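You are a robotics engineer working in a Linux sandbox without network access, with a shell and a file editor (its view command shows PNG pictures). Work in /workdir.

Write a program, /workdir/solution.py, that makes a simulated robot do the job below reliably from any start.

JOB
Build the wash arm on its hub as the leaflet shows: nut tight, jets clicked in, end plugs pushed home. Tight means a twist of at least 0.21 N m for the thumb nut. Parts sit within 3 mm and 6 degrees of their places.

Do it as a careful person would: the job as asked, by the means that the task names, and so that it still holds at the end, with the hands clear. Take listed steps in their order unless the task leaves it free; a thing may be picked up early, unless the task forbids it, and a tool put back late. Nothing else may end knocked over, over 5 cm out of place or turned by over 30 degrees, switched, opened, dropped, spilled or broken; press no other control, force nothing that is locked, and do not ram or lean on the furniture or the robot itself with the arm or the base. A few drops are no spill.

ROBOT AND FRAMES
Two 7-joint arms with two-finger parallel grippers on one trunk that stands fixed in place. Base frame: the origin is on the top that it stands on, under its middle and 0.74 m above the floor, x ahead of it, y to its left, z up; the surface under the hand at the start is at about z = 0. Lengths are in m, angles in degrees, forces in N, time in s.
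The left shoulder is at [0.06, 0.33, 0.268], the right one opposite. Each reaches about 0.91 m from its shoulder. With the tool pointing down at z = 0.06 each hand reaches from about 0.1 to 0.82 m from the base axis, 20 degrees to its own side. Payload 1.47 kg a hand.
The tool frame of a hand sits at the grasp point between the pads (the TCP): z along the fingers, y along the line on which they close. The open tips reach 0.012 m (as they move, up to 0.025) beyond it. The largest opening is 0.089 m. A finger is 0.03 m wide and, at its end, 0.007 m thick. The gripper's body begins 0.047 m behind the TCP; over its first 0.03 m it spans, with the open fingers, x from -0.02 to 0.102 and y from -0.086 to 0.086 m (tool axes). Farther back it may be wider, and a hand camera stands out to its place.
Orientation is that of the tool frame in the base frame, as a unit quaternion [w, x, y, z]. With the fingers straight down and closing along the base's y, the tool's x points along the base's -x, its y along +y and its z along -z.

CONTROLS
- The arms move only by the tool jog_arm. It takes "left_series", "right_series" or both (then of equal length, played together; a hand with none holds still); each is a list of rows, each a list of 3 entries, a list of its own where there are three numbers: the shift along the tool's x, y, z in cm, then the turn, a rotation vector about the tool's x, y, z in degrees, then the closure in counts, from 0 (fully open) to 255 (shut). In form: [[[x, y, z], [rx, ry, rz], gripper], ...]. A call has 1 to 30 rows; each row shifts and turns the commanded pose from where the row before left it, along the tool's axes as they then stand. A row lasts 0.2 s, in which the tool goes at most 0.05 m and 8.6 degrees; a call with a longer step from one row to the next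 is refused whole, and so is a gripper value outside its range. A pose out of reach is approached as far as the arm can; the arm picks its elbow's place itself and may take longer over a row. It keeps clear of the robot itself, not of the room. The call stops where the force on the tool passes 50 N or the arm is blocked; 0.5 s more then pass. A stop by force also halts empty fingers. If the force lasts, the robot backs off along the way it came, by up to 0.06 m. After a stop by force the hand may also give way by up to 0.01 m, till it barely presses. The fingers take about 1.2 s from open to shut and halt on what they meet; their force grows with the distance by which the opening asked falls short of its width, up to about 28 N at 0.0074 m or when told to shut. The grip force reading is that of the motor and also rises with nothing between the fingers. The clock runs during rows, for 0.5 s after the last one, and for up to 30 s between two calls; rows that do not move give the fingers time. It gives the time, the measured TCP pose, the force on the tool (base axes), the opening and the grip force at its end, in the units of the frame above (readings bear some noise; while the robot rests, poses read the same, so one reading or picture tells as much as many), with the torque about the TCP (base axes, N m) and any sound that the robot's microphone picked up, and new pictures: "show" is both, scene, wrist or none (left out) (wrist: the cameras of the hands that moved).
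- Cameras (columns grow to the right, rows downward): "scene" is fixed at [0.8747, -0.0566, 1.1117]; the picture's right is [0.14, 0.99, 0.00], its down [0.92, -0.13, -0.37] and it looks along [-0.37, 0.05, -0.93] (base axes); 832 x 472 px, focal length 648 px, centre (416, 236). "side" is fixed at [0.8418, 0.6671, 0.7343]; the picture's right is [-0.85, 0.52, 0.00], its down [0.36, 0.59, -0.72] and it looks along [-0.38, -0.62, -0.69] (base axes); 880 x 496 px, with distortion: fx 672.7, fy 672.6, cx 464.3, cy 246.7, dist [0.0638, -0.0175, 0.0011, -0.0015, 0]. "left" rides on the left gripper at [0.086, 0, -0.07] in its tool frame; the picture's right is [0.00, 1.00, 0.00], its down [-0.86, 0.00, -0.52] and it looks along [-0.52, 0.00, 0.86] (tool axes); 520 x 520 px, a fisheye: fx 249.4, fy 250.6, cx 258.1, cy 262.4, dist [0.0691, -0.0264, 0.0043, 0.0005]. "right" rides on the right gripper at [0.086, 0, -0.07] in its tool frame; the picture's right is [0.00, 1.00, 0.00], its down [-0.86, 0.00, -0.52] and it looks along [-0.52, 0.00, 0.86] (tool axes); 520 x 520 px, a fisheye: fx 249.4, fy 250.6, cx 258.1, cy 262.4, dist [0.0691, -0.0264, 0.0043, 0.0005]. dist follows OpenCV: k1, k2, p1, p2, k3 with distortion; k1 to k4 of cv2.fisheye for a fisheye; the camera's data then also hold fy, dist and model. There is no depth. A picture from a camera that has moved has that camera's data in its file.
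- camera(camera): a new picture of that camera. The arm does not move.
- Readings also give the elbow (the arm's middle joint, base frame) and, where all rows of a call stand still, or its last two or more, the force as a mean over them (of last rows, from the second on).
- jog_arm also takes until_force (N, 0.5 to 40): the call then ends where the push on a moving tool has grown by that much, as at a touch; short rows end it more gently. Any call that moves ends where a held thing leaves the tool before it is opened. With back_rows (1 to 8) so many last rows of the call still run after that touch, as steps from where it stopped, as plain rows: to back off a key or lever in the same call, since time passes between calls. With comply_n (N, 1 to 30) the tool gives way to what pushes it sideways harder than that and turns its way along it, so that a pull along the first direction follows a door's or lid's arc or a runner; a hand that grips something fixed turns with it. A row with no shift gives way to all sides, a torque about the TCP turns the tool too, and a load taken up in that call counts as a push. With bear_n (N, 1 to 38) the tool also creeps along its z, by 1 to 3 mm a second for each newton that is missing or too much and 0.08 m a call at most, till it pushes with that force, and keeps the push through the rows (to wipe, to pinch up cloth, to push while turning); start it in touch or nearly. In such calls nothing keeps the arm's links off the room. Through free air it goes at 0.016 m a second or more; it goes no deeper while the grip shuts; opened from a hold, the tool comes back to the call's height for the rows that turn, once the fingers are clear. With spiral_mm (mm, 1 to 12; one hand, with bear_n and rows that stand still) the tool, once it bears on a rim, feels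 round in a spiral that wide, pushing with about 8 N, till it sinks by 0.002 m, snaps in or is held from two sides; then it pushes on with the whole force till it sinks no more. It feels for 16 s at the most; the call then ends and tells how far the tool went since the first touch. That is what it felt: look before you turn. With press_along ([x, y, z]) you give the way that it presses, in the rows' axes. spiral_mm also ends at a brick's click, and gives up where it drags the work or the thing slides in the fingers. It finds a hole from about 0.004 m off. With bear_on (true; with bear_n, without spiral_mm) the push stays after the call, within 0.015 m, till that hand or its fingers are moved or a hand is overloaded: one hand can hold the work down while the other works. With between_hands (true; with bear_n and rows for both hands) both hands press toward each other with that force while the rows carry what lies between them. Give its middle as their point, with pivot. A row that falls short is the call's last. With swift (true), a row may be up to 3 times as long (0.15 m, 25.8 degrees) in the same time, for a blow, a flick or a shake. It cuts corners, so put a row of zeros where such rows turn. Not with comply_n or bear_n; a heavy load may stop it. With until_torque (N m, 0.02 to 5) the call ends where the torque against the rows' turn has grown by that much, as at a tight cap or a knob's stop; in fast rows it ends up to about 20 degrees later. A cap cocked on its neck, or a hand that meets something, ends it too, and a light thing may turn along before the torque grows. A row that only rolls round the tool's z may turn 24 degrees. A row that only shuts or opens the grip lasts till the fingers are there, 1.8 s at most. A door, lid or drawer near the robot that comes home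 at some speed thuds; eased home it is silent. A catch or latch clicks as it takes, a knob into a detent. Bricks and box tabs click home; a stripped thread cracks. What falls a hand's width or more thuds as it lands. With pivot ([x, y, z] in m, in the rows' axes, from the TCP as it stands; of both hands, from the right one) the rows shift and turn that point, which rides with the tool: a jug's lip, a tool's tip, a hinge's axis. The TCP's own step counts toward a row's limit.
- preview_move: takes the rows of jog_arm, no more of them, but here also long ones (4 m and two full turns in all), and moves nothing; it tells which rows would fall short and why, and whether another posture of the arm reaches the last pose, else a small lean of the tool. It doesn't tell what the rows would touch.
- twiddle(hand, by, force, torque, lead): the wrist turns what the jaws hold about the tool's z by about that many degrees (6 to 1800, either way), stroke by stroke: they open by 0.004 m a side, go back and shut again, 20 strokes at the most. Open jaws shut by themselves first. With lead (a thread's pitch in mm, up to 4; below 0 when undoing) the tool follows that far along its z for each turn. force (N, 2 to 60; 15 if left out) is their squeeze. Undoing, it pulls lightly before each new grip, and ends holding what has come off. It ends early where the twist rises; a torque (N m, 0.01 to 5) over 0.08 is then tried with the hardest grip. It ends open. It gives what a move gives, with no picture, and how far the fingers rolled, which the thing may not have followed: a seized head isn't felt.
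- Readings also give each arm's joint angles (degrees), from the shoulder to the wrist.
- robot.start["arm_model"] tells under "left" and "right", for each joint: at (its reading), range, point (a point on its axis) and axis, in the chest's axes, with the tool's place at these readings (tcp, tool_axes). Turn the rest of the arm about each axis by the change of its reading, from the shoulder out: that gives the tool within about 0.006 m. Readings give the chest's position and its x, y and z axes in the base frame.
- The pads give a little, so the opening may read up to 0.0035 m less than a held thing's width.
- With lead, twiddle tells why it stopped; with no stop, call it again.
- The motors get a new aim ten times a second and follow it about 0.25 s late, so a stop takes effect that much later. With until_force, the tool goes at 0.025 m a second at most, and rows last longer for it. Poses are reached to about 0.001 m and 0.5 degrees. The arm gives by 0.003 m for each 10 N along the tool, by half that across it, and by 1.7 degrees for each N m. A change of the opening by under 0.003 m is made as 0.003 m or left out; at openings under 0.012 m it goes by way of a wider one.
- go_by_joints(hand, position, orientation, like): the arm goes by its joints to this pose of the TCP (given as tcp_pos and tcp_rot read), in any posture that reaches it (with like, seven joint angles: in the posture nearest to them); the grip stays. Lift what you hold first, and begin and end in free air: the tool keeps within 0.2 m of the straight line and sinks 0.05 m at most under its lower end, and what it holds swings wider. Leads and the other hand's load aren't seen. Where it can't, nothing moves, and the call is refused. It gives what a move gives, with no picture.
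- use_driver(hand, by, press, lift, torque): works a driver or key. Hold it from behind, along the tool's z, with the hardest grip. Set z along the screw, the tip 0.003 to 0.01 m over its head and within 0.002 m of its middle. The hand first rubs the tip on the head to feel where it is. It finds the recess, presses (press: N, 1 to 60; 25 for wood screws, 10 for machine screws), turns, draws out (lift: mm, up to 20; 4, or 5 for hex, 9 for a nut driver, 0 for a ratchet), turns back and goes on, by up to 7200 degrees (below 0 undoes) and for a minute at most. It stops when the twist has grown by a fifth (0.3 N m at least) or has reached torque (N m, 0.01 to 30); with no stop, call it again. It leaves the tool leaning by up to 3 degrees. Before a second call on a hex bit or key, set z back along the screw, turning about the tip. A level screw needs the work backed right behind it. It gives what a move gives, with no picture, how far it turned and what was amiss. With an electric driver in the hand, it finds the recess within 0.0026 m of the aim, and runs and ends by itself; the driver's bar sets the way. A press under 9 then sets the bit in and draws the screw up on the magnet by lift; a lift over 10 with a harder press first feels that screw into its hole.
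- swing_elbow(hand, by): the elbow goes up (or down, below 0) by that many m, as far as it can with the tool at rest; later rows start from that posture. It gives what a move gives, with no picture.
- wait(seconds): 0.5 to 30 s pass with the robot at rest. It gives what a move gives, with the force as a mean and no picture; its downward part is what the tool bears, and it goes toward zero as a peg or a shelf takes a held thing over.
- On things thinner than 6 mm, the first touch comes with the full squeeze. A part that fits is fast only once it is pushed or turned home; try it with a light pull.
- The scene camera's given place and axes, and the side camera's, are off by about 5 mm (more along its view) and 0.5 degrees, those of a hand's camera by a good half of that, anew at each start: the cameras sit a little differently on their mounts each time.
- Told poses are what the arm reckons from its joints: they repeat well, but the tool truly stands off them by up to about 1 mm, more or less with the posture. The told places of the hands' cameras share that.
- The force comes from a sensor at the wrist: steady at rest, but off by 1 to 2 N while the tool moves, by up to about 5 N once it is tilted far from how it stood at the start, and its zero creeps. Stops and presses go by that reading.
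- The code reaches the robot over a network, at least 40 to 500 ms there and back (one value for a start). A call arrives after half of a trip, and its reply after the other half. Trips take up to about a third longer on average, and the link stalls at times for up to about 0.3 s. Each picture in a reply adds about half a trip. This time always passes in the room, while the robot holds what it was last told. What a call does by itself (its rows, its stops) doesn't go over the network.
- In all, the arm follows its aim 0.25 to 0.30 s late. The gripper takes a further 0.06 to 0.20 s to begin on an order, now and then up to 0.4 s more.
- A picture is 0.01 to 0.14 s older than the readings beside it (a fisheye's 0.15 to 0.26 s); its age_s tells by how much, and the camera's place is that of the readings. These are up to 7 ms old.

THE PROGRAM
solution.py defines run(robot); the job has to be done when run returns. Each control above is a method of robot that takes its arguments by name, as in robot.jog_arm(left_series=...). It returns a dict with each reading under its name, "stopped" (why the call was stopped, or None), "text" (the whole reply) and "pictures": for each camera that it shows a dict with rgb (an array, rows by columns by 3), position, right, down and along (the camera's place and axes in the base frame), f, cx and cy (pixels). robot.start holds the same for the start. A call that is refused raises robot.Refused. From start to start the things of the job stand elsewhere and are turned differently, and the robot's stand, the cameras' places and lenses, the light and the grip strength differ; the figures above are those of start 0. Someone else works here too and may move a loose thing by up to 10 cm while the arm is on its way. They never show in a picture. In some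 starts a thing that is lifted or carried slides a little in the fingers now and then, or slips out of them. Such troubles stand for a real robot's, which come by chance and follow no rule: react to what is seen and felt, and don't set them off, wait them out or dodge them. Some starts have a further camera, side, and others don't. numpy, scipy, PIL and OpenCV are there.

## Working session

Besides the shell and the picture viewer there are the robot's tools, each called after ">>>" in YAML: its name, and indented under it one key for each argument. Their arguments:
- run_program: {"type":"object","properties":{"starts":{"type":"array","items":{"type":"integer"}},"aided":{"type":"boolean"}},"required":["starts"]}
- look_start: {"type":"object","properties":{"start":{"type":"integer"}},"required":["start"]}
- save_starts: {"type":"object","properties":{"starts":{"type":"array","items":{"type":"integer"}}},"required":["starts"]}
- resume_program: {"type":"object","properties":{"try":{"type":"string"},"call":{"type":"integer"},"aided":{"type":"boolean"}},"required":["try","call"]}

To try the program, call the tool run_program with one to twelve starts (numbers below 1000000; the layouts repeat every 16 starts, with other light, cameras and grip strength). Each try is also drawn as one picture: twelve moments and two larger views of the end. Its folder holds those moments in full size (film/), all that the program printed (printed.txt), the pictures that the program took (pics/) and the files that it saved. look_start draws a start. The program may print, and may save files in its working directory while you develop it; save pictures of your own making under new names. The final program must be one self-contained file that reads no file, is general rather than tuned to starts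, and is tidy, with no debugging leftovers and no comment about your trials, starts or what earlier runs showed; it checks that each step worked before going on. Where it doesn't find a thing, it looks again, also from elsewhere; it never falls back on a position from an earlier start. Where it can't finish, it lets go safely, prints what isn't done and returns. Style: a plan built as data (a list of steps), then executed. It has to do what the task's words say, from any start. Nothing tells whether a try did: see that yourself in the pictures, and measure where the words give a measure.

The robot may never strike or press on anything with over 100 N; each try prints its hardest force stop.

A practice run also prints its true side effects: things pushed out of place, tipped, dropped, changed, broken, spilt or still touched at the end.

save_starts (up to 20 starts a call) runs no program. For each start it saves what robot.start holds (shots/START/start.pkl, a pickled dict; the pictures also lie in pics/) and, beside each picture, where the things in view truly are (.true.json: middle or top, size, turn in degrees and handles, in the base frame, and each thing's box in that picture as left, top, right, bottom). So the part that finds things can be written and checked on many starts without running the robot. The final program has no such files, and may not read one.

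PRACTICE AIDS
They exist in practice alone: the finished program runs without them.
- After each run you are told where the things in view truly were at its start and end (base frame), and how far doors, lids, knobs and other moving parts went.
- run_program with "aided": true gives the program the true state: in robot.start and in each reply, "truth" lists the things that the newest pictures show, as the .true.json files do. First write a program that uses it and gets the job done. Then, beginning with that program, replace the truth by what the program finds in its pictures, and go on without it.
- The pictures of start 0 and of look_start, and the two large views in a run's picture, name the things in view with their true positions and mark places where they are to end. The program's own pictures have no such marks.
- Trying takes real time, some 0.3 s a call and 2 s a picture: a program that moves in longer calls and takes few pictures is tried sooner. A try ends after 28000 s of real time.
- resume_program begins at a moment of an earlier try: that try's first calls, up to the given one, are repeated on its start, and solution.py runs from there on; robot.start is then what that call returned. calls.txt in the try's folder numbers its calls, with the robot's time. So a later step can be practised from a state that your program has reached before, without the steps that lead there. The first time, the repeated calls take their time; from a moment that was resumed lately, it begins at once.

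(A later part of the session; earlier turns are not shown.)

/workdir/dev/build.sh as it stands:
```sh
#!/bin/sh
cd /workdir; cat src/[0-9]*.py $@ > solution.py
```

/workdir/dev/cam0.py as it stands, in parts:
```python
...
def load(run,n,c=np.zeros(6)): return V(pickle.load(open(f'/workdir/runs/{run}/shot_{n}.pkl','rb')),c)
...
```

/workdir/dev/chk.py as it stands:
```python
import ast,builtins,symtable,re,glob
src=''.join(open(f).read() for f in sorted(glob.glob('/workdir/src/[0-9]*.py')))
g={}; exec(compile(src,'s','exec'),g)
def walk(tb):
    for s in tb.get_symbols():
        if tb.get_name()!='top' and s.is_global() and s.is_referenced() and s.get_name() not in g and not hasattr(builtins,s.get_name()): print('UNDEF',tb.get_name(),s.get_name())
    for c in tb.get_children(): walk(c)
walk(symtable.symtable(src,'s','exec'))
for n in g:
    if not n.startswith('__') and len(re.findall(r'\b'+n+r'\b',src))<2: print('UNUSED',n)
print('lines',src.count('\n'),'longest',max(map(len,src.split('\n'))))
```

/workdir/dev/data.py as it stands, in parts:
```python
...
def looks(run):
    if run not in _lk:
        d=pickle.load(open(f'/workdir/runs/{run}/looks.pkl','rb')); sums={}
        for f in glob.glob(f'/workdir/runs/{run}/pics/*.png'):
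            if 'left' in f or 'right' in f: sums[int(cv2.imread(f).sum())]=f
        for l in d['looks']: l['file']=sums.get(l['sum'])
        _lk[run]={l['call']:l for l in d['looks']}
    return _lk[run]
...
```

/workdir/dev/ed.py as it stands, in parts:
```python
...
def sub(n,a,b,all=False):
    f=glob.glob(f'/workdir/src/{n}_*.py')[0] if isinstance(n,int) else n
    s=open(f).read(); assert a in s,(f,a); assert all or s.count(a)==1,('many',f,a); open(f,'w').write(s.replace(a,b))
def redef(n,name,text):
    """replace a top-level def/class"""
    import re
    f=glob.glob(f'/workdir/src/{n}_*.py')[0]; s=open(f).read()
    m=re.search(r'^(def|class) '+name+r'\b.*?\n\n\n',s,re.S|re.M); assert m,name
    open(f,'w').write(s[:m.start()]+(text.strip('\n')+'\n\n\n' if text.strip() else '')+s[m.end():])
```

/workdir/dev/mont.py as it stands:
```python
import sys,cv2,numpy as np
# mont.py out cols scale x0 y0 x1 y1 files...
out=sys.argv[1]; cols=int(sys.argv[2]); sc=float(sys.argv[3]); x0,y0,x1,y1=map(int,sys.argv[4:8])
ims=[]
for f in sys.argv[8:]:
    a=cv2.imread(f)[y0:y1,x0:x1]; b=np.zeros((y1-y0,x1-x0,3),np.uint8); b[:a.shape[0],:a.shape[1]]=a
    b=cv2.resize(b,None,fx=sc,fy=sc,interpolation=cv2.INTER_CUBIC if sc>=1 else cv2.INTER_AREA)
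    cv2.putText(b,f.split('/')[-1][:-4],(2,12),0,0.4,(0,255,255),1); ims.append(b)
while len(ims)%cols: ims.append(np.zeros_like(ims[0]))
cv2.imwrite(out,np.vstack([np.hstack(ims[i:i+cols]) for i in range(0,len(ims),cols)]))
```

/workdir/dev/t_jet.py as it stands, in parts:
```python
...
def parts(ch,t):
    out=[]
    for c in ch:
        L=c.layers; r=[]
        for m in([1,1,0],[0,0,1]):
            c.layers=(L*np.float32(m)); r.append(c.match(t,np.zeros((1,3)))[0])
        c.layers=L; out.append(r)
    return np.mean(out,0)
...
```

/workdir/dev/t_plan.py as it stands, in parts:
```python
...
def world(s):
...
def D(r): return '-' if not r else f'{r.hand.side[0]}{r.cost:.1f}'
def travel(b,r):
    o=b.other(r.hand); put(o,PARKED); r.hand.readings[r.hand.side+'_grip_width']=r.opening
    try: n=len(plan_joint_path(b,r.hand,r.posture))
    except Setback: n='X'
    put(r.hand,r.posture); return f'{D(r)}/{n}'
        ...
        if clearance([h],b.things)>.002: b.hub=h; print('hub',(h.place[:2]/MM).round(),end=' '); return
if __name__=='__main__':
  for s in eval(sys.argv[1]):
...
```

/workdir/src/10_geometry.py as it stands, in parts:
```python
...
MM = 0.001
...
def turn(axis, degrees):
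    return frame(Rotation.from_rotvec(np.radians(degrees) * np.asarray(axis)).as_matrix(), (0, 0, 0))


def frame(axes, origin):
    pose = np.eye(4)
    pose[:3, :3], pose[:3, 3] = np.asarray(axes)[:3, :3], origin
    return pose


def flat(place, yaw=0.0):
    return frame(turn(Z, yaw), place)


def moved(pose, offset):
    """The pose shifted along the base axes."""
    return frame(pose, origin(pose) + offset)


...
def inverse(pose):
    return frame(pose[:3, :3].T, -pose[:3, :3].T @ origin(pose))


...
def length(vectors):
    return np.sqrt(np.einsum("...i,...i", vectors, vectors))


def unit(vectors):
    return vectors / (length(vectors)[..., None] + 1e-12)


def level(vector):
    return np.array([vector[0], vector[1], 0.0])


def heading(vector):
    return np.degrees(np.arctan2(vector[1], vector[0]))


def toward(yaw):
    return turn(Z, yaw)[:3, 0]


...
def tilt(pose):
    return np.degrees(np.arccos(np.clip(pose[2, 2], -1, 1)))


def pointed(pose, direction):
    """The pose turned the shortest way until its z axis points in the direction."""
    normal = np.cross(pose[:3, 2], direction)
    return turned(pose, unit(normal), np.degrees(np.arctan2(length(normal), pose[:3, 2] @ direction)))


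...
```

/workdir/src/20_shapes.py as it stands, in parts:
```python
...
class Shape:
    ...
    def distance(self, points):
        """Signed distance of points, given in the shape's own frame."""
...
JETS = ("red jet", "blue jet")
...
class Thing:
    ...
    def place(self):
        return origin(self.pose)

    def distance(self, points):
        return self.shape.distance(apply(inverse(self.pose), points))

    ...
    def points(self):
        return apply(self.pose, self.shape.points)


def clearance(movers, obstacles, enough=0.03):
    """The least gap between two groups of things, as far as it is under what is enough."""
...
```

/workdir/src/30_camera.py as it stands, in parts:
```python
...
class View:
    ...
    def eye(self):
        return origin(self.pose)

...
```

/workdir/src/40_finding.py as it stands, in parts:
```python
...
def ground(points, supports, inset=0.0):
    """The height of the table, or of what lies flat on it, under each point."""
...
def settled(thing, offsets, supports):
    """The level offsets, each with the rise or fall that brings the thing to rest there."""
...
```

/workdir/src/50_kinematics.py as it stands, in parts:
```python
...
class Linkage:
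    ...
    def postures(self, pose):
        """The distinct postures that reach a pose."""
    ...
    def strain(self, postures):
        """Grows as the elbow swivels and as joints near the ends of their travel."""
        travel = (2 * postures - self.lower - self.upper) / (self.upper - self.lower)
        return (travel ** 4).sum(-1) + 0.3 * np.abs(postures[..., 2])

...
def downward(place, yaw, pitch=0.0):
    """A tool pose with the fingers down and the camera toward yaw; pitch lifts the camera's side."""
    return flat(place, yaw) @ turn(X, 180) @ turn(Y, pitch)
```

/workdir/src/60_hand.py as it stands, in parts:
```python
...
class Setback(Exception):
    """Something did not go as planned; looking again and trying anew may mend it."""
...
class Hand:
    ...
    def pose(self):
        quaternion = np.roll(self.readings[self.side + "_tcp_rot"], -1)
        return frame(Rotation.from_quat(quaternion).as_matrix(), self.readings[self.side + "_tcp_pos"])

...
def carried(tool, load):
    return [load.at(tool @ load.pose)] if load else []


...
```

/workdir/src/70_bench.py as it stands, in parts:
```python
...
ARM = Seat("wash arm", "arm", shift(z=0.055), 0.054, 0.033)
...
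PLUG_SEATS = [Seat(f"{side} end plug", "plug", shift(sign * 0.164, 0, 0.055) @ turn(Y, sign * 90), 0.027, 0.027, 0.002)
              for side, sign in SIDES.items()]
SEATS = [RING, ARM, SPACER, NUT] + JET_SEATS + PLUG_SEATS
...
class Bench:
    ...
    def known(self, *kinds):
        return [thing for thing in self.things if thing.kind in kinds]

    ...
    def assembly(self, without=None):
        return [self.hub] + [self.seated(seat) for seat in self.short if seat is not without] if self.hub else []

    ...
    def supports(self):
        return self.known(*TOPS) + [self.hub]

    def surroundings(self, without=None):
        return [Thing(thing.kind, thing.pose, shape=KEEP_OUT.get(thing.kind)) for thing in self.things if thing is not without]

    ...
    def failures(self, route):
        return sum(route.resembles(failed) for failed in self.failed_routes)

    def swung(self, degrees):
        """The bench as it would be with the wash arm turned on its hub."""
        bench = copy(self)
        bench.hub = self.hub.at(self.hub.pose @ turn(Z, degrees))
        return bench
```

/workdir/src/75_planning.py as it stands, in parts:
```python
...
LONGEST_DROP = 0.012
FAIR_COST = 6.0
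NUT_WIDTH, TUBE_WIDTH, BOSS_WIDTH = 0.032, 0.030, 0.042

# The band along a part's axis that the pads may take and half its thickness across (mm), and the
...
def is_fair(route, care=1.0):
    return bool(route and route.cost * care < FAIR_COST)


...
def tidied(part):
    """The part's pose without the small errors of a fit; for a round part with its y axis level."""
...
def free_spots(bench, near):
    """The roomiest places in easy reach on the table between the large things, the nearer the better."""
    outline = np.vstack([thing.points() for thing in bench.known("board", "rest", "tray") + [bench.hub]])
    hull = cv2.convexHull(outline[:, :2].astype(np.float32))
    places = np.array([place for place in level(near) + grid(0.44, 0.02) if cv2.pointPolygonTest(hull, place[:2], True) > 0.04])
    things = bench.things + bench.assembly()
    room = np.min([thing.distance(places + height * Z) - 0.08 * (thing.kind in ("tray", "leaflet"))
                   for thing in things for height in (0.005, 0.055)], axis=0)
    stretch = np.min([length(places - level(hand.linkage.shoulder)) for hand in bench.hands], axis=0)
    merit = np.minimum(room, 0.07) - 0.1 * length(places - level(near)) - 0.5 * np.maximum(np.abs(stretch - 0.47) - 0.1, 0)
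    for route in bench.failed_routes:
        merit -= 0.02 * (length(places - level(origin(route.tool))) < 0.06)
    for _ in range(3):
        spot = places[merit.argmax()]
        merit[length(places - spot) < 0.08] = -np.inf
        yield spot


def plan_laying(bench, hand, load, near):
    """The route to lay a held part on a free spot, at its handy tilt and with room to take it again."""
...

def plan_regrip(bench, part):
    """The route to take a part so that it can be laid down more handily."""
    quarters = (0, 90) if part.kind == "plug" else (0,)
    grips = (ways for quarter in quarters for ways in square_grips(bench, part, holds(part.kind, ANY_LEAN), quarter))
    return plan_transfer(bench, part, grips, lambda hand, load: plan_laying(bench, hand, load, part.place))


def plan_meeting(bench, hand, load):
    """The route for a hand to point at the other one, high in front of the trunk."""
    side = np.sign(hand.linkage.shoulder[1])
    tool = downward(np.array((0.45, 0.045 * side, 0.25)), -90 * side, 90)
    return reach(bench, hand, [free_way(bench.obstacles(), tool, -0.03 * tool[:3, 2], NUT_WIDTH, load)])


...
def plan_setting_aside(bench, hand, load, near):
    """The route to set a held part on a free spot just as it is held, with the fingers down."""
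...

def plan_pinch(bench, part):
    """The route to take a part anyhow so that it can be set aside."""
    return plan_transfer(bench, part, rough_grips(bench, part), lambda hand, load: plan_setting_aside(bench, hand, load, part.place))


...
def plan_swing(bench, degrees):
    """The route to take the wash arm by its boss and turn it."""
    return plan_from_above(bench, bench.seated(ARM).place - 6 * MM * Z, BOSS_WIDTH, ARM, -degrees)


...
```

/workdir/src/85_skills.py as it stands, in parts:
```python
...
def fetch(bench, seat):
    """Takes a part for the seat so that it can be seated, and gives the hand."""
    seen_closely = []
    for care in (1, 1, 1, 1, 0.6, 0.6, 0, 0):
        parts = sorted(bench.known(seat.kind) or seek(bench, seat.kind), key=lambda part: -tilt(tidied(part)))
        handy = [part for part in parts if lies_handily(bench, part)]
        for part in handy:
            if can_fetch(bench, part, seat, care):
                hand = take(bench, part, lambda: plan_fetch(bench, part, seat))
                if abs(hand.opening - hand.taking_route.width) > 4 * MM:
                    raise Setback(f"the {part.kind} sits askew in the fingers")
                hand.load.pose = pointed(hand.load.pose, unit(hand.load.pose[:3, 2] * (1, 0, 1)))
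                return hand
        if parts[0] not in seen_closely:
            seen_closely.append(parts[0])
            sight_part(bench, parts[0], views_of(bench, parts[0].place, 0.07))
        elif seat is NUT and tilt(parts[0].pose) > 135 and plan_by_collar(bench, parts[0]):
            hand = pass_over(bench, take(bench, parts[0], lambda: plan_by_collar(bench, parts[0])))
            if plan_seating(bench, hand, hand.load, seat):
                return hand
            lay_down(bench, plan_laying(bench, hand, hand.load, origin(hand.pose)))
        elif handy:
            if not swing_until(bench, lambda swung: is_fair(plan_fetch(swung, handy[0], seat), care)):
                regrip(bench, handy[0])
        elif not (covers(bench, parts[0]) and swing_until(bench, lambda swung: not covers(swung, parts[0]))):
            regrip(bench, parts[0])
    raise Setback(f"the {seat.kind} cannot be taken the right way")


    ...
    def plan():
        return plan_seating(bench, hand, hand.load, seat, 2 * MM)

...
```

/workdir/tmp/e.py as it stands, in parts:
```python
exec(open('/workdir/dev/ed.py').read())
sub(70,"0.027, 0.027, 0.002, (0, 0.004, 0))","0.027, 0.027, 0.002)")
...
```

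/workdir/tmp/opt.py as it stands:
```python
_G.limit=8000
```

View /workdir/tmp/m.png

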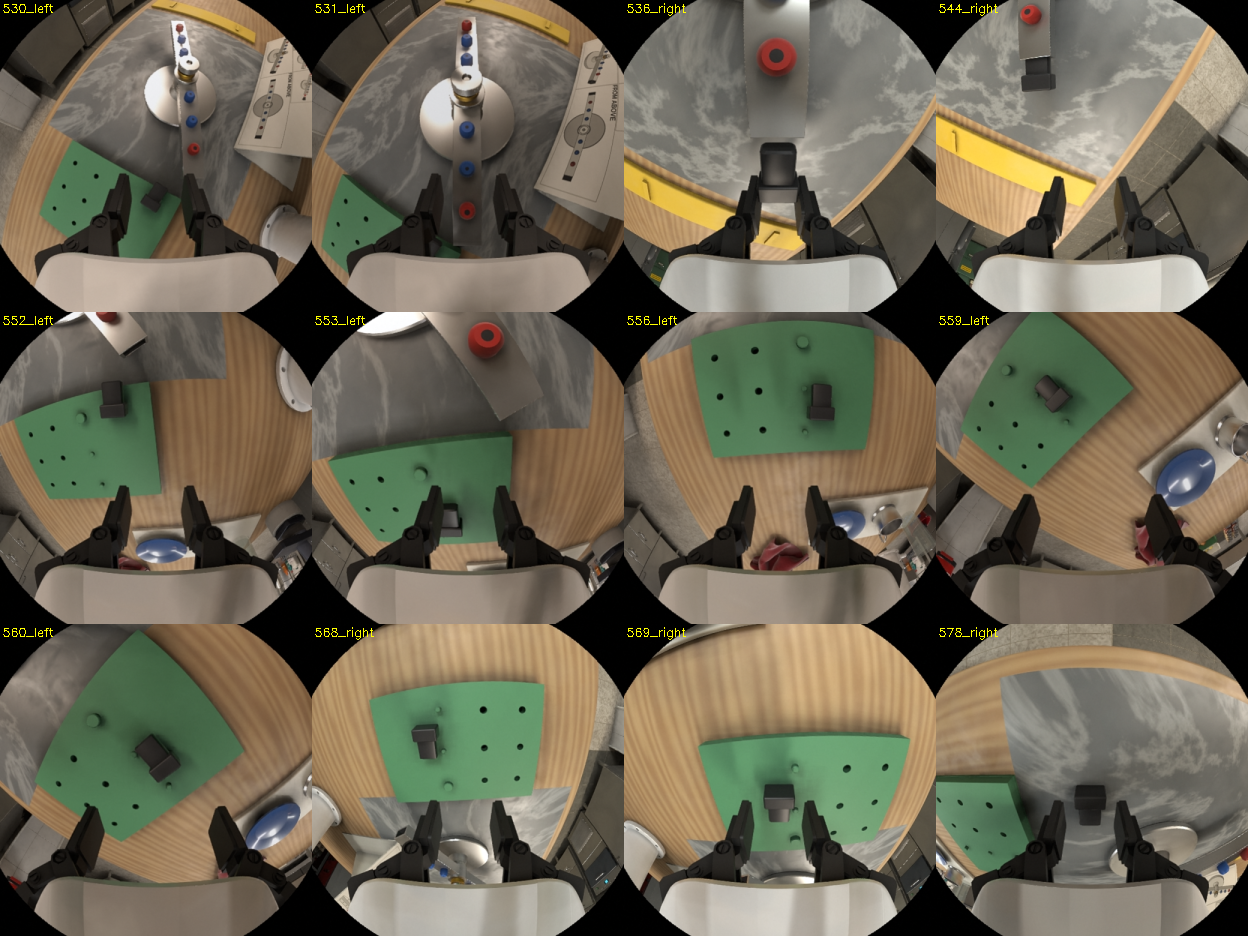

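```bash
cd /workdir; cat dev/t_moved.py; cat dev/ed.py
```

```text
"""planner dry run with one small part moved at random"""
src=open('/workdir/dev/t_plan.py').read().split("if __name__")[0]; exec(src)
rng=np.random.default_rng(int(sys.argv[1])); T0=time.time(); n=0
while time.time()-T0<float(sys.argv[2]):
    s=rng.integers(16); b=world(s); seat=SEATS[rng.choice([0,2,3,7,9,11,7,9])]
    for e in SEATS[:SEATS.index(seat)]:
        k=b.known(e.kind)
        if k: b.things.remove(k[rng.integers(len(k))])
        b.short[e]=0.
    if not b.known(seat.kind): continue
    b.hub=b.swung(rng.uniform(0,180)).hub
    if ARM in b.short and clearance(b.assembly(),[t for t in b.surroundings() if t.kind in('leaflet','tray')])<.005: continue
    p=b.known(seat.kind)[0]
    q=p.at(turn(Z,rng.uniform(-90,90))@frame(tidied(p),np.zeros(3)))
    if p.kind in JETS+('plug',): q=p.at(turn(Z,rng.uniform(0,360))@turn(Y,90))
    elif tilt(q.pose)<70 or p.kind!='nut': q=p.at(np.eye(4))
    q=q.at(moved(q.pose,level(p.place)+rng.uniform(.04,.1)*toward(rng.uniform(0,360))-q.points()[:,2].min()*Z))
    big=[t for t in b.things if t is not p]+b.assembly()
    g=clearance([q],big,.2)
    if not .001<g<.025: continue
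    p.pose=q.pose; n+=1; t1=time.time()
    near=min(big,key=lambda t:clearance([q],[t],.2)).kind
    if len(sys.argv)>3 and near=='board': continue
    msg=f'{s} {seat.kind} {p.place[:2]/MM} h{heading(p.pose[:3,2]):.0f} yaw{heading(b.hub.pose[:3,0]):.0f} {g/MM:.0f}mm from {near}:'
    state=pickle.dumps((s,seat.name,(b.hub.kind,b.hub.pose),[(t.kind,t.pose) for t in b.things]))
    ok=False
    for care in (1,1,1,.6,.6,0,0):
        handy=lies_handily(b,p)
        if handy and can_fetch(b,p,seat,care): ok=True; break
        def sw(f):
            works=lru_cache(None)(lambda d: bool(f(b.swung(d))))
            for m,d in product((10,0),sorted(range(-180,181,10),key=abs)[1:]):
                if ARM in b.short and all(works((d+e)%360) for e in(0,-m,m)) and swings_freely(b,d): b.hub=b.swung(d).hub; return True
        if handy and sw(lambda w:is_fair(plan_fetch(w,p,seat),care)): msg+=' SW'; continue
        if not handy and covers(b,p) and sw(lambda w:not covers(w,p)): msg+=' uncover'; continue
        if seat is NUT and tilt(p.pose)>135 and plan_by_collar(b,p): ok=True; break
        r=plan_regrip(b,p)
        if r and (is_fair(r) or not is_fair(plan_pinch(b,p))): load=p.at(inverse(r.tool)@tidied(p)); r2=plan_laying(b,r.hand,load,p.place); msg+=' RG'
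        else:
            r=plan_pinch(b,p); msg+=' rough'
            if not r: break
            load=p.at(inverse(r.tool)@tidied(p)); r2=plan_setting_aside(b,r.hand,load,p.place)
        if not r2: msg+=' nolay'; break
        p.pose=r2.tool@load.pose; p.pose=flat(p.place) if p.kind in('ring','spacer') else pointed(p.pose,unit(level(p.pose[:3,2]))) if p.kind=='plug' and tilt(p.pose)<150 else p.pose; p.pose=moved(p.pose,settled(p,np.zeros((1,3)),[])[0])
    if not ok: open(f'/workdir/tmp/moved_{sys.argv[1]}_{n}.pkl','wb').write(state)
    print(n,'ok  ' if ok else 'FAIL',msg,f'{time.time()-t1:.0f}s',flush=True)
import glob
def sub(n,a,b,all=False):
    f=glob.glob(f'/workdir/src/{n}_*.py')[0] if isinstance(n,int) else n
    s=open(f).read(); assert a in s,(f,a); assert all or s.count(a)==1,('many',f,a); open(f,'w').write(s.replace(a,b))
def redef(n,name,text):
    """replace a top-level def/class"""
    import re
    f=glob.glob(f'/workdir/src/{n}_*.py')[0]; s=open(f).read()
    m=re.search(r'^(def|class) '+name+r'\b.*?\n\n\n',s,re.S|re.M); assert m,name
    open(f,'w').write(s[:m.start()]+(text.strip('\n')+'\n\n\n' if text.strip() else '')+s[m.end():])
```

```bash
cd /workdir; export OMP_NUM_THREADS=1 OPENBLAS_NUM_THREADS=1; cat > dev/t_fetch.py <<'E'
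"""the real fetch() with planning-only skills; one small part lies anywhere.  t_fetch.py SEED SECS LAYOUTS SEATS [far]"""
src=open('/workdir/dev/t_plan.py').read().split("def travel")[0]; exec(src)
np.set_printoptions(precision=0,suppress=True)
LOG=[]
def take(b,p,plan):
    r=plan()
    if not r: raise Setback('no hand')
    h=r.hand; h.taking_route=r; h.readings[h.side+'_grip_width']=r.width; b.things.remove(p); h.load=p.at(inverse(r.tool)@tidied(p)); LOG.append(D(r)); return h
def lay_down(b,r):
    if not r: raise Setback('no lay')
    h=r.hand; p=carried(r.tool,h.load)[0]; h.load=None
    p.pose=flat(p.place) if p.kind in('ring','spacer') else pointed(p.pose,unit(level(p.pose[:3,2]))) if p.kind=='plug' and tilt(p.pose)<150 else p.pose
    p.pose=moved(p.pose,settled(p,np.zeros((1,3)),[])[0]); b.things.append(p); LOG.append(f'>{p.place[:2]/MM}t{tilt(p.pose):.0f}')
def swing(b,d):
    if not plan_swing(b,d): raise Setback('no swing')
    b.hub=b.swung(d).hub; LOG.append(f'SW{d}')
def sight_part(*a): pass
def views_of(*a): return []
class Done(Exception): pass
def pass_over(*a): raise Done()
def trial(b,seat):
    LOG.clear()
    for _ in range(2):
        try: fetch(b,seat); return True
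        except Done: return True
        except Setback as e:
            LOG.append(f'[{e}]')
            if any(h.load for h in b.hands): return False
    return False
if __name__=='__main__':
  rng=np.random.default_rng(int(sys.argv[1])); T0=time.time(); n=0; far=float(sys.argv[5]) if len(sys.argv)>5 else .1
  while time.time()-T0<float(sys.argv[2]):
    s=rng.choice(eval(sys.argv[3])); b=world(s); seat=SEATS[rng.choice(eval(sys.argv[4]))]
    for e in SEATS[:SEATS.index(seat)]:
        k=b.known(e.kind)
        if k: b.things.remove(k[rng.integers(len(k))])
        b.short[e]=.018*(e in PLUG_SEATS)
    if not b.known(seat.kind): continue
    b.hub=b.swung(rng.uniform(0,360)).hub
    if ARM in b.short and clearance(b.assembly(),[t for t in b.surroundings() if t.kind in('leaflet','tray')])<.005: continue
    p=b.known(seat.kind)[0]
    q=p.at(turn(Z,rng.uniform(-90,90))@frame(tidied(p),np.zeros(3)))
    if p.kind in JETS+('plug',): q=p.at(turn(Z,rng.uniform(0,360))@turn(Y,90))
    elif tilt(q.pose)<70 or p.kind!='nut': q=p.at(np.eye(4))
    at=level(p.place)+rng.uniform(.04,far)*toward(rng.uniform(0,360))
    q=q.at(moved(q.pose,at+(ground(at,b.supports())+.0012-q.points()[:,2].min())*Z))
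    if clearance([q],[t for t in b.things if t is not p]+b.assembly(),.2)<.001 or at[0]<.2: continue
    p.pose=moved(q.pose,-.0012*Z); n+=1; t1=time.time()
    msg=f'{s} {seat.name[:12]} {p.place/MM} h{heading(p.pose[:3,2]):.0f} yaw{heading(b.hub.pose[:3,0]):.0f}:'
    state=pickle.dumps((s,seat.name,(b.hub.kind,b.hub.pose),[(t.kind,t.pose) for t in b.things]))
    ok=trial(b,seat)
    if not ok or len(LOG)>6: open(f'/workdir/tmp/moved_{sys.argv[1]}_{n}.pkl','wb').write(state)
    print(n,'ok  ' if ok else 'FAIL',msg,*LOG,f'{time.time()-t1:.0f}s',flush=True)
E
head -12 dev/data.py
python3 - <<'E'
exec(open('/workdir/dev/ed.py').read())
sub(75,'''    """The roomiest places in easy reach on the table between the large things, the nearer the better."""''','''    """The roomiest places on the table between the large things, in reach of both hands; the nearer the better."""''')
sub(75,'''    stretch = np.min([length(places - level(hand.linkage.shoulder)) for hand in bench.hands], axis=0)
    merit = np.minimum(room, 0.07) - 0.1 * length(places - level(near)) - 0.5 * np.maximum(np.abs(stretch - 0.47) - 0.1, 0)
''','''    strain = sum(np.maximum(np.abs(length(places - level(hand.linkage.shoulder)) - 0.5) - 0.13, 0) for hand in bench.hands)
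    merit = np.minimum(room, 0.07) - 0.1 * length(places - level(near)) - 0.5 * strain
''')
E
cat > tmp/v3.py <<'E'
src=open('/workdir/dev/t_plan.py').read().split("if __name__")[0]; exec(src)
np.set_printoptions(precision=0,suppress=True)
b=world(15); h=b.hands[0]
for d in (.3,.35,.4,.6,.64,.68,.7,.72,.74):
    P=h.linkage.postures(downward(level(h.linkage.shoulder)+d*toward(-50)+.03*Z,-50)); print(d,len(P) and round(h.linkage.strain(P).min(),2),end=' | ')
print()
for s in range(16):
    b=world(s); bd=b.known('board')[0]
    print(s,bd.place[:2]/MM,[(str(x[:2]/MM),round(min(t.distance(x+.005*Z) for t in b.things+[b.hub])/MM)) for x in free_spots(b,bd.place)])
E
python3 tmp/v3.py
```

```text
import glob,os,pickle,sys,time,json
for _f in sorted(glob.glob('/workdir/src/[0-9]*.py')): exec(compile(open(_f).read(),_f,'exec'))
np.set_printoptions(precision=2,suppress=True,linewidth=170)
def rundir(s): return glob.glob(f'/workdir/runs/00[89]_start{s}')[0]
def raw(s,n): return pickle.load(open(f'{rundir(s)}/shot_{n}.pkl','rb'))
def names(s,pre): return sorted(f.split('shot_')[1][:-4] for f in glob.glob(f'{rundir(s)}/shot_{pre}*.pkl'))
def start(s): return pickle.load(open(f'/workdir/shots/{s}/start.pkl','rb'))
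def toolpose(d):
    R=np.array([d['right'],d['down'],d['along']]).T@NOMINAL_MOUNT[:3,:3].T
    return frame(Rotation.from_matrix(R).as_matrix(),d['read'][d['cam']+'_tcp_pos'])
_m={}
def mount(s,h):
0.3 0.55 | 0.35 0.26 | 0.4 0.11 | 0.6 0.02 | 0.64 0.06 | 0.68 0.21 | 0.7 0.47 | 0.72 0 | 0.74 0 | 
0 [480. 230.] [('[500.  70.]', 75), ('[420.  50.]', 69), ('[520. -10.]', 52)]
1 [480. 230.] [('[460.  70.]', 73), ('[540.  70.]', 52), ('[ 440. -150.]', 37)]
2 [480. 230.] [('[480.  70.]', 75), ('[560.  50.]', 88), ('[440. -10.]', 80)]
3 [ 430. -220.] [('[ 470. -100.]', 35), ('[ 390. -120.]', 6), ('[ 410. -200.]', -5)]
4 [480. 330.] [('[440. 170.]', 75), ('[520. 150.]', 55), ('[440.  70.]', 32)]
5 [480. 230.] [('[480.  70.]', 69), ('[540.  10.]', 46), ('[400. 110.]', 30)]
6 [455. 316.] [('[455. 156.]', 73), ('[535. 136.]', 90), ('[395.  96.]', 44)]
7 [480. 330.] [('[400. 190.]', 55), ('[520. -50.]', 55), ('[400. -50.]', 54)]
8 [480. 230.] [('[480.  50.]', 72), ('[420. -10.]', 38), ('[460. 130.]', 15)]
9 [480. 230.] [('[460.  70.]', 73), ('[540.  70.]', 75), ('[ 420. -170.]', 48)]
10 [ 430. -220.] [('[ 430. -120.]', 15), ('[ 350. -120.]', 15), ('[ 410. -200.]', -5)]
11 [ 406. -227.] [('[ 366. -127.]', 22), ('[ 426. -187.]', -5), ('[ 446. -107.]', 0)]
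12 [480. 230.] [('[540.  50.]', 72), ('[460.  70.]', 47), ('[ 420. -170.]', 46)]
13 [ 430. -220.] [('[ 470. -100.]', 35), ('[ 390. -120.]', 15), ('[ 410. -200.]', -5)]
14 [480. 230.] [('[540.  50.]', 74), ('[440.  90.]', 55), ('[ 500. -130.]', 36)]
15 [ 430. -220.] [('[ 470. -100.]', 35), ('[ 370. -120.]', 12), ('[ 430. -180.]', -5)]
```

```bash
cd /workdir; ls shots/15/pics; python3 dev/mont.py tmp/m.png 2 0.8 0 0 832 472 shots/15/pics/000_scene.png shots/3/pics/000_scene.png shots/10/pics/000_scene.png shots/11/pics/000_scene.png shots/13/pics/000_scene.png shots/0/pics/000_scene.png; sed -n '/^TOPS/,+25p' src/20_shapes.py; grep -n '"board"' -B1 -A6 src/20_shapes.py | head -60; grep -n "def ground" -A12 src/*.py
```

```text
000_left.json
000_left.png
000_left.true.json
000_right.json
000_right.png
000_right.true.json
000_scene.json
000_scene.png
000_scene.true.json
000_side.json
000_side.png
000_side.true.json
TOPS = {"board": 18 * MM, "rest": 10 * MM, "hub": 12 * MM}


@dataclass(eq=False)
class Thing:
    kind: str
    pose: np.ndarray
    score: float = 0.0
    shape: Shape = None

    def __post_init__(self):
        self.shape = self.shape or SHAPES[self.kind]

    @property
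    def place(self):
        return origin(self.pose)

    def distance(self, points):
        return self.shape.distance(apply(inverse(self.pose), points))

    def hides(self, points, eye):
        into = inverse(self.pose)
        return self.shape.hides(apply(into, points), apply(into, eye))

    def at(self, pose):
        return Thing(self.kind, pose, self.score, self.shape)
112-    "plug": Shape(boxes=[((0, 0, 13.25), (10.5, 14.25, 7.25)), ((0, 0, -7.4), (6.25, 10.75, 13.4))]),
113:    "board": Shape(boxes=[((0, 0, 9), (115, 85, 9))], spacing=8),
114-    "rest": Shape(boxes=[((0, 0, 5), (175, 35, 5))], spacing=8),
115-    "tray": Shape(boxes=[((0, 0, 5), (155, 75, 5))], spacing=8),
116-    "leaflet": Shape(boxes=[((0, 0, 0), (150, 210, 1))], spacing=10),
117-    "table": Shape(boxes=[((0, 0, -500), (2000, 2000, 500))], spacing=2000),
118-    "link": Shape(cones=[(-60, 25, -25, 60), (-25, 60, 25, 60), (25, 60, 60, 25)], spacing=30),
119-    "link with berth": Shape(cones=[(-160, 66, -66, 160), (-66, 160, 66, 160), (66, 160, 160, 66)], spacing=80),
--
122-KEEP_OUT = {
123:    "board": Shape(boxes=[((0, 0, 9), (115, 85, 9)), ((-20, -55, 22), (7, 7, 4)), ((-20, 0, 22), (4, 4, 4)),
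124-                          ((-20, 55, 22), (4, 4, 4))], spacing=8),
125-    "leaflet": Shape(boxes=[((0, 0, -20), (155, 215, 25))], spacing=20),
126-    "tray": Shape(boxes=[((0, 0, 7), (157, 77, 7)), ((95, 0, 17), (70, 70, 17)), ((-25, 0, 38), (46, 60, 38)),
127-                         ((-105, 15, 75), (52, 60, 75))], spacing=12),
128-}
129-JETS = ("red jet", "blue jet")
--
131-JET_STEM = 8 * MM
132:TOPS = {"board": 18 * MM, "rest": 10 * MM, "hub": 12 * MM}
133-
134-
135-@dataclass(eq=False)
136-class Thing:
137-    kind: str
138-    pose: np.ndarray
src/40_finding.py:69:def ground(points, supports, inset=0.0):
src/40_finding.py-70-    """The height of the table, or of what lies flat on it, under each point."""
src/40_finding.py-71-    height = np.zeros(np.shape(points)[:-1])
src/40_finding.py-72-    for support in supports:
src/40_finding.py-73-        within = support.distance(points * (1, 1, 0) + (support.place[2] + 5 * MM) * Z) < -inset
src/40_finding.py-74-        height = np.maximum(height, within * TOPS[support.kind])
src/40_finding.py-75-    return height
src/40_finding.py-76-
src/40_finding.py-77-
src/40_finding.py-78-def settled(thing, offsets, supports):
src/40_finding.py-79-    """The level offsets, each with the rise or fall that brings the thing to rest there."""
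src/40_finding.py-80-    if thing.kind not in SMALL_PARTS:
src/40_finding.py-81-        return offsets
```

View /workdir/tmp/m.png

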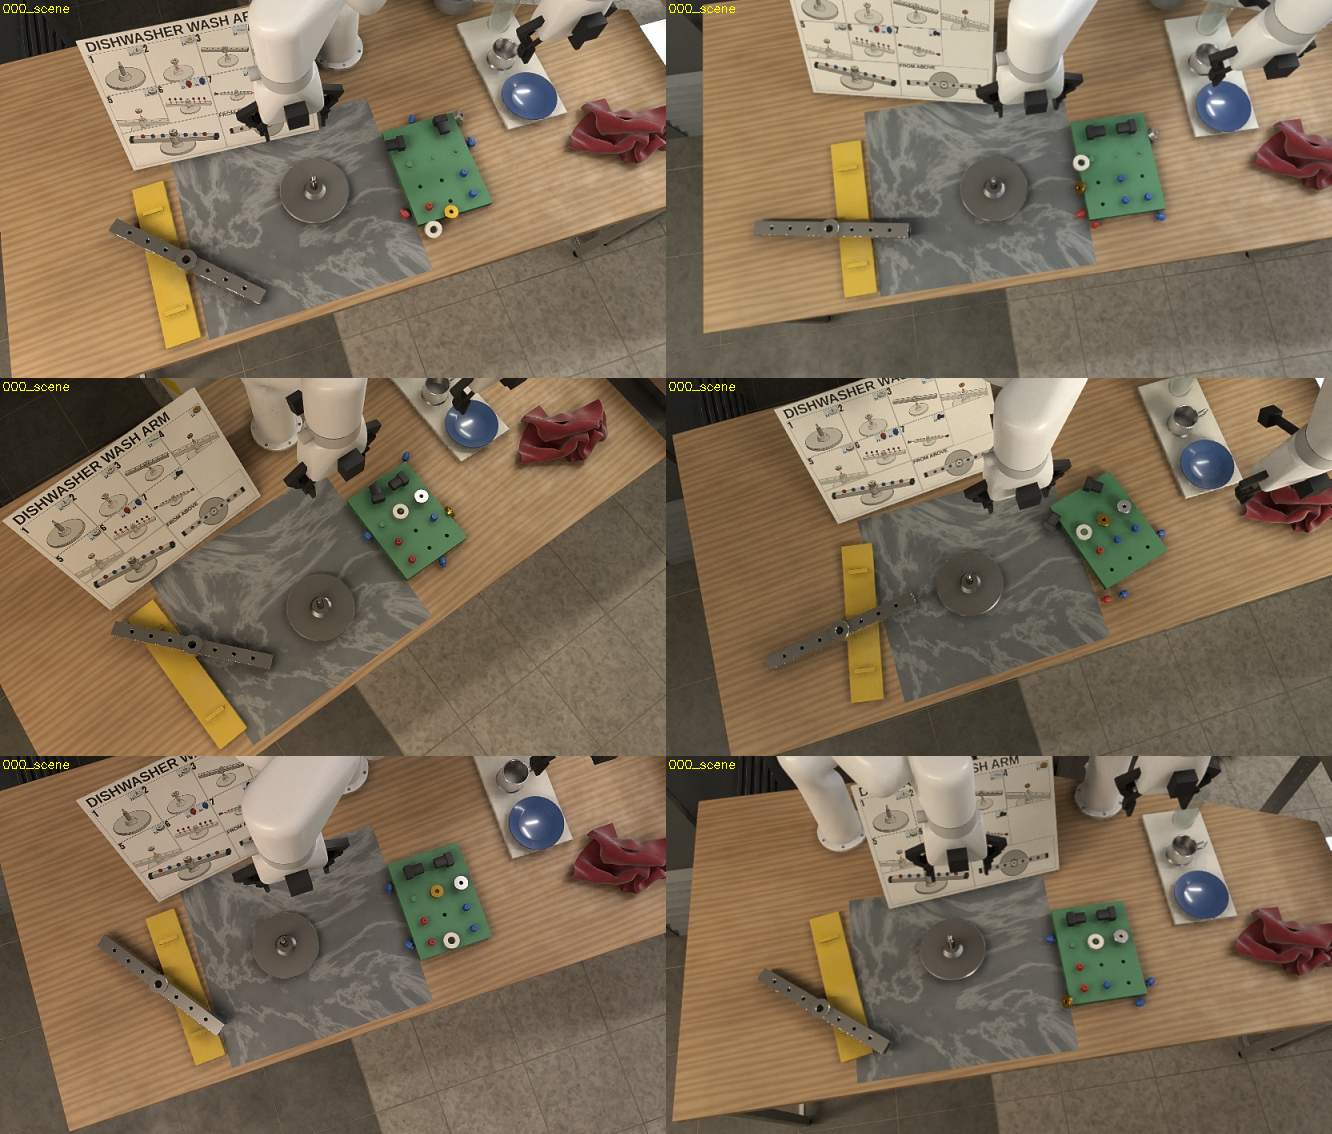

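```bash
cd /workdir; export OMP_NUM_THREADS=1 OPENBLAS_NUM_THREADS=1; cp snap/036/75_planning.py src/75_planning.py
python3 - <<'E'
exec(open('/workdir/dev/ed.py').read())
sub(75,'''FAIR_COST = 6.0
''','''FAIR_COST = 6.0
BETWEEN_HANDS = 0.45 * X
''')
sub(75,'''    things = bench.things + bench.assembly()
    room = np.min([thing.distance(places + height * Z) - 0.08 * (thing.kind in ("tray", "leaflet"))
''','''    things, berths = bench.things + bench.assembly(), {"leaflet": 0.08, "tray": 0.04}
    room = np.min([thing.distance(places + height * Z) - berths.get(thing.kind, 0)
''')
sub(75,'def plan_regrip(bench, part):','def plan_regrip(bench, part, near):')
sub(75,'plan_laying(bench, hand, load, part.place))','plan_laying(bench, hand, load, near))')
sub(75,'def plan_pinch(bench, part):','def plan_pinch(bench, part, near):')
sub(75,'plan_setting_aside(bench, hand, load, part.place))','plan_setting_aside(bench, hand, load, near))')
sub(75,'downward(np.array((0.45, 0.045 * side, 0.25)), -90 * side, 90)','downward(BETWEEN_HANDS + (0, 0.045 * side, 0.25), -90 * side, 90)')
redef(85,'regrip','''
def regrip(bench, part, near):
    """Lays an awkward part on a free spot: more handily if it can be held squarely, else as it comes."""
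    def doubt(route):
        return bench.failures(route) + (not is_fair(route)) / 2 if route else np.inf

    squarely = doubt(plan_regrip(bench, part, near)) <= doubt(plan_pinch(bench, part, near))
    hand = take(bench, part, partial(plan_regrip if squarely else plan_pinch, bench, part, near))
    bench.failed_routes.append(hand.taking_route)
    lay_down(bench, (plan_laying if squarely else plan_setting_aside)(bench, hand, hand.load, near))
''')
sub(85,'regrip(bench, handy[0])','regrip(bench, handy[0], BETWEEN_HANDS)')
sub(85,'regrip(bench, parts[0])','regrip(bench, parts[0], BETWEEN_HANDS if seat in PLUG_SEATS else parts[0].place)')
for f in ('dev/t_plan.py','dev/t_moved.py'):
    sub('/workdir/'+f,'plan_regrip(b,p)','plan_regrip(b,p,p.place)',True); sub('/workdir/'+f,'plan_pinch(b,p)','plan_pinch(b,p,p.place)',True)
sub('/workdir/tmp/v3.py','free_spots(b,bd.place)','free_spots(b,BETWEEN_HANDS)')
E
python3 tmp/v3.py | tail -16
(timeout 560 python3 dev/t_fetch.py 1 420 "[3,10,11,13,15]" "[10,11,11]" .1 > tmp/o1.txt 2>&1 & timeout 560 python3 dev/t_fetch.py 2 420 "[3,10,11,13,15]" "[10,11,11]" .45 > tmp/o2.txt 2>&1; wait); cat tmp/o1.txt tmp/o2.txt | sed -E 's/ +/ /g; s/\. /,/g' | cut -c1-220
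```

```text
0 [480. 230.] [('[490.  40.]', 74), ('[410.  60.]', 65), ('[530. -40.]', 43)]
1 [480. 230.] [('[450.  60.]', 68), ('[550.  60.]', 57), ('[ 450. -160.]', 39)]
2 [480. 230.] [('[450.   0.]', 82), ('[530.  20.]', 75), ('[450.  80.]', 65)]
3 [ 430. -220.] [('[450. -80.]', 55), ('[ 490. -380.]', 56), ('[ 330. -100.]', 29)]
4 [480. 330.] [('[430. 120.]', 70), ('[510. 160.]', 60), ('[ 550. -100.]', 47)]
5 [480. 230.] [('[550.  40.]', 74), ('[470.  80.]', 65), ('[ 450. -220.]', 71)]
6 [455. 316.] [('[450. 140.]', 72), ('[530. 120.]', 73), ('[ 410. -140.]', 65)]
7 [480. 330.] [('[530. -40.]', 57), ('[390. -40.]', 59), ('[390. 180.]', 54)]
8 [480. 230.] [('[490.  60.]', 78), ('[430.   0.]', 40), ('[ 410. -300.]', 66)]
9 [480. 230.] [('[430.  60.]', 74), ('[510.  80.]', 65), ('[ 430. -160.]', 34)]
10 [ 430. -220.] [('[450. -80.]', 41), ('[ 370. -100.]', 35), ('[ 470. -360.]', 55)]
11 [ 406. -227.] [('[ 450. -380.]', 74), ('[ 410. -100.]', 36), ('[ 330. -100.]', 57)]
12 [480. 230.] [('[530.  60.]', 64), ('[ 510. -160.]', 58), ('[430.  80.]', 45)]
13 [ 430. -220.] [('[450. -80.]', 55), ('[ 450. -380.]', 73), ('[ 370. -100.]', 35)]
14 [480. 230.] [('[530.  40.]', 62), ('[450.  80.]', 56), ('[ 510. -120.]', 37)]
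15 [ 430. -220.] [('[450. -80.]', 55), ('[ 450. -360.]', 55), ('[ 370. -100.]', 19)]
1 ok 11 second end p [ 293,-365,10.] h-62 yaw112: r2.7 5s
2 ok 15 first end pl [ 404,-241,28.] h109 yaw119: SW-10.0 l1.3 65s
3 ok 11 second end p [ 399,-251,28.] h175 yaw-90: l3.7 >[ 410,-100.]t90 l3.4 >[ 330,-100.]t90 SW-160.0 r3.4 73s
4 ok 3 second end p [ 363,-331,10.] h42 yaw-11: r4.3 >[450,-79.]t90 SW100.0 r1.8 41s
5 ok 3 second end p [ 397,-248,28.] h22 yaw-170: l2.3 >[450,-80.]t90 SW-70.0 r2.6 35s
6 ok 11 second end p [ 420,-410,10.] h-52 yaw69: SW-30.0 SW90.0 r1.0 >[ 490,-360.]t90 SW-10.0 r3.5 100s
7 ok 13 second end p [ 425,-174,28.] h152 yaw174: SW-70.0 r2.1 31s
8 ok 11 second end p [ 329,-273,28.] h-83 yaw-122: SW-130.0 r2.9 55s
9 ok 15 first end pl [ 319,-260,28.] h-111 yaw135: SW-30.0 l1.4 31s
1 ok 15 first end pl [ 470,-251,28.] h-98 yaw33: SW70.0 l1.4 36s
2 ok 11 first end pl [ 211,-504,10.] h-119 yaw54: SW-120.0 r3.4 48s
3 ok 13 second end p [ 378,-536,22.] h-9 yaw-59: SW-70.0 r1.1 >[450,-80.]t90 SW-120.0 r2.7 55s
4 ok 13 second end p [660,38,10.] h7 yaw-143: l1.3 >[450,-80.]t90 SW-110.0 r3.5 126s
5 ok 13 first end pl [ 495,-326,10.] h15 yaw-112: SW30.0 r2.6 15s
6 ok 10 first end pl [ 409,-250,28.] h40 yaw4: SW-60.0 r3.0 23s
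7 ok 10 second end p [ 377,-151,28.] h-172 yaw140: SW-20.0 r2.5 8s
8 ok 15 first end pl [ 764,-132,10.] h-33 yaw-139: SW40.0 r1.9 10s
9 ok 13 first end pl [ 608,-434,10.] h164 yaw23: SW-90.0 r3.0 44s
10 ok 11 second end p [ 242,-490,10.] h-42 yaw-12: SW110.0 r3.5 39s
11 ok 13 second end p [438,117,10.] h-34 yaw38: SW60.0 r2.1 20s
```

```bash
cd /workdir; export OMP_NUM_THREADS=1 OPENBLAS_NUM_THREADS=1; python3 - <<'E'
exec(open('/workdir/dev/ed.py').read())
sub('/workdir/dev/t_fetch.py','''    b.hub=b.swung(rng.uniform(0,360)).hub
''','''    b.hub=b.swung(rng.uniform(0,360)).hub
    if len(sys.argv)>6:
        b.hub.pose=moved(b.hub.pose,rng.uniform(.05,.1)*toward(rng.uniform(0,360)))
        if clearance([b.hub],b.things)<.002: continue
''')
sub('/workdir/dev/t_fetch.py',''' yaw{heading(b.hub.pose[:3,0]):.0f}:''',''' hub{b.hub.place[:2]/MM}y{heading(b.hub.pose[:3,0]):.0f}:''')
E
(timeout 570 python3 dev/t_fetch.py 3 420 "[15]" "[11]" .4 > tmp/o1.txt 2>&1 & timeout 570 python3 dev/t_fetch.py 4 420 "[3,10,11,13,15]" "[10,11,11]" .1 s > tmp/o2.txt 2>&1; wait); cat tmp/o1.txt tmp/o2.txt | sed -E 's/ +/ /g; s/\. /,/g' | cut -c1-260
```

```text
1 ok 15 second end p [ 325,-424,10.] h155 hub[ 403,-489.]y141: SW-80.0 SW20.0 r2.5 10s
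2 ok 15 second end p [ 384,-180,28.] h105 hub[ 403,-489.]y-127: SW50.0 l2.2 44s
3 ok 15 second end p [ 482,-549,10.] h-123 hub[ 403,-489.]y79: r2.1 7s
4 ok 15 second end p [473,-4,10.] h142 hub[ 403,-489.]y37: SW40.0 r1.4 8s
5 ok 15 second end p [ 205,-293,10.] h-158 hub[ 403,-489.]y-46: l1.1 >[450,-80.]t90 SW-20.0 l1.3 114s
6 ok 15 second end p [ 412,-265,28.] h-28 hub[ 403,-489.]y-89: SW10.0 l4.1 10s
7 ok 15 second end p [ 440,-604,10.] h-11 hub[ 403,-489.]y-135: r0.8 >[450,-80.]t90 SW60.0 l1.3 80s
8 ok 15 second end p [320,-91,10.] h-51 hub[ 403,-489.]y70: l1.1 >[450,-80.]t90 SW10.0 r2.8 13s
9 ok 15 second end p [ 214,-383,10.] h-115 hub[ 403,-489.]y-106: l1.7 >[450,-80.]t90 SW30.0 l1.3 23s
10 ok 15 second end p [ 509,-386,10.] h140 hub[ 403,-489.]y74: SW30.0 r1.7 2s
11 ok 15 second end p [ 568,-610,10.] h-92 hub[ 403,-489.]y-28: r0.9 >[450,-80.]t90 SW-50.0 l1.4 92s
12 ok 15 second end p [ 239,-349,10.] h123 hub[ 403,-489.]y91: r3.8 2s
13 ok 15 second end p [327,-82,10.] h88 hub[ 403,-489.]y71: r2.1 2s
14 ok 15 second end p [ 255,-195,10.] h-0 hub[ 403,-489.]y-119: SW40.0 l1.8 26s
1 ok 3 second end p [ 411,-267,28.] h-6 hub[ 375,-471.]y-35: SW-30.0 l2.3 12s
2 ok 11 second end p [ 370,-245,28.] h178 hub[ 489,-505.]y-21: SW120.0 r2.2 56s
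3 ok 11 first end pl [ 364,-251,28.] h-44 hub[ 504,-511.]y111: SW160.0 r2.5 77s
4 ok 10 second end p [ 416,-199,28.] h-170 hub[ 552,-463.]y86: l3.6 >[450,-80.]t90 SW10.0 r1.5 14s
```

```bash
cd /workdir; export OMP_NUM_THREADS=1 OPENBLAS_NUM_THREADS=1; mkdir -p snap/037; cp src/* snap/037/; python3 - <<'E'
import pickle,glob,numpy as np
for f in sorted(glob.glob('runs/0[12][2789]_start*/looks.pkl')):
    L=pickle.load(open(f,'rb'))['looks']; out=[]
    for name in ('wash arm hub','green drying board','yellow drying board'):
        prev=None
        for l in L:
            t=[t for t in l['truth'] if t['name']==name]
            if t:
                c=np.array(t[0]['centre'][:2])
                if prev is not None and np.linalg.norm(c-prev)>.02: out.append(f"{name[:14]} {prev}->{c}@{l['call']}")
                prev=c
    print(f.split('/')[1][2:].replace('_start',':'),*out,end='\n' if out else ' ')
E
ls tmp/moved_4_* 2>/dev/null
```

```text
7:1 7:13 7:4 8:0 wash arm hub [ 0.425 -0.094]->[ 0.419 -0.015]@518
8:1 8:12 8:13 8:3 8:4 wash arm hub [0.535 0.021]->[ 0.466 -0.008]@623
8:7 8:9 2:48 2:49 2:51 2:52 2:55 2:57 2:60 2:61 7:66 7:69 7:70 7:72 7:74 7:75 7:78 7:79 8:80 8:81 8:83 8:84 8:87 8:89 8:92 wash arm hub [ 0.432 -0.05 ]->[ 0.376 -0.114]@51
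8:93 9:82 9:85 9:86 9:88 9:90 9:91 9:94 9:95 
```

```bash
cd /workdir; python3 dev/chk.py; dev/build.sh dev/log.py tmp/opt.py; df -h /workdir | tail -1
```

```text
lines 2307 longest 144
/dev/vda        252G  6.8G   75G   9% /
```

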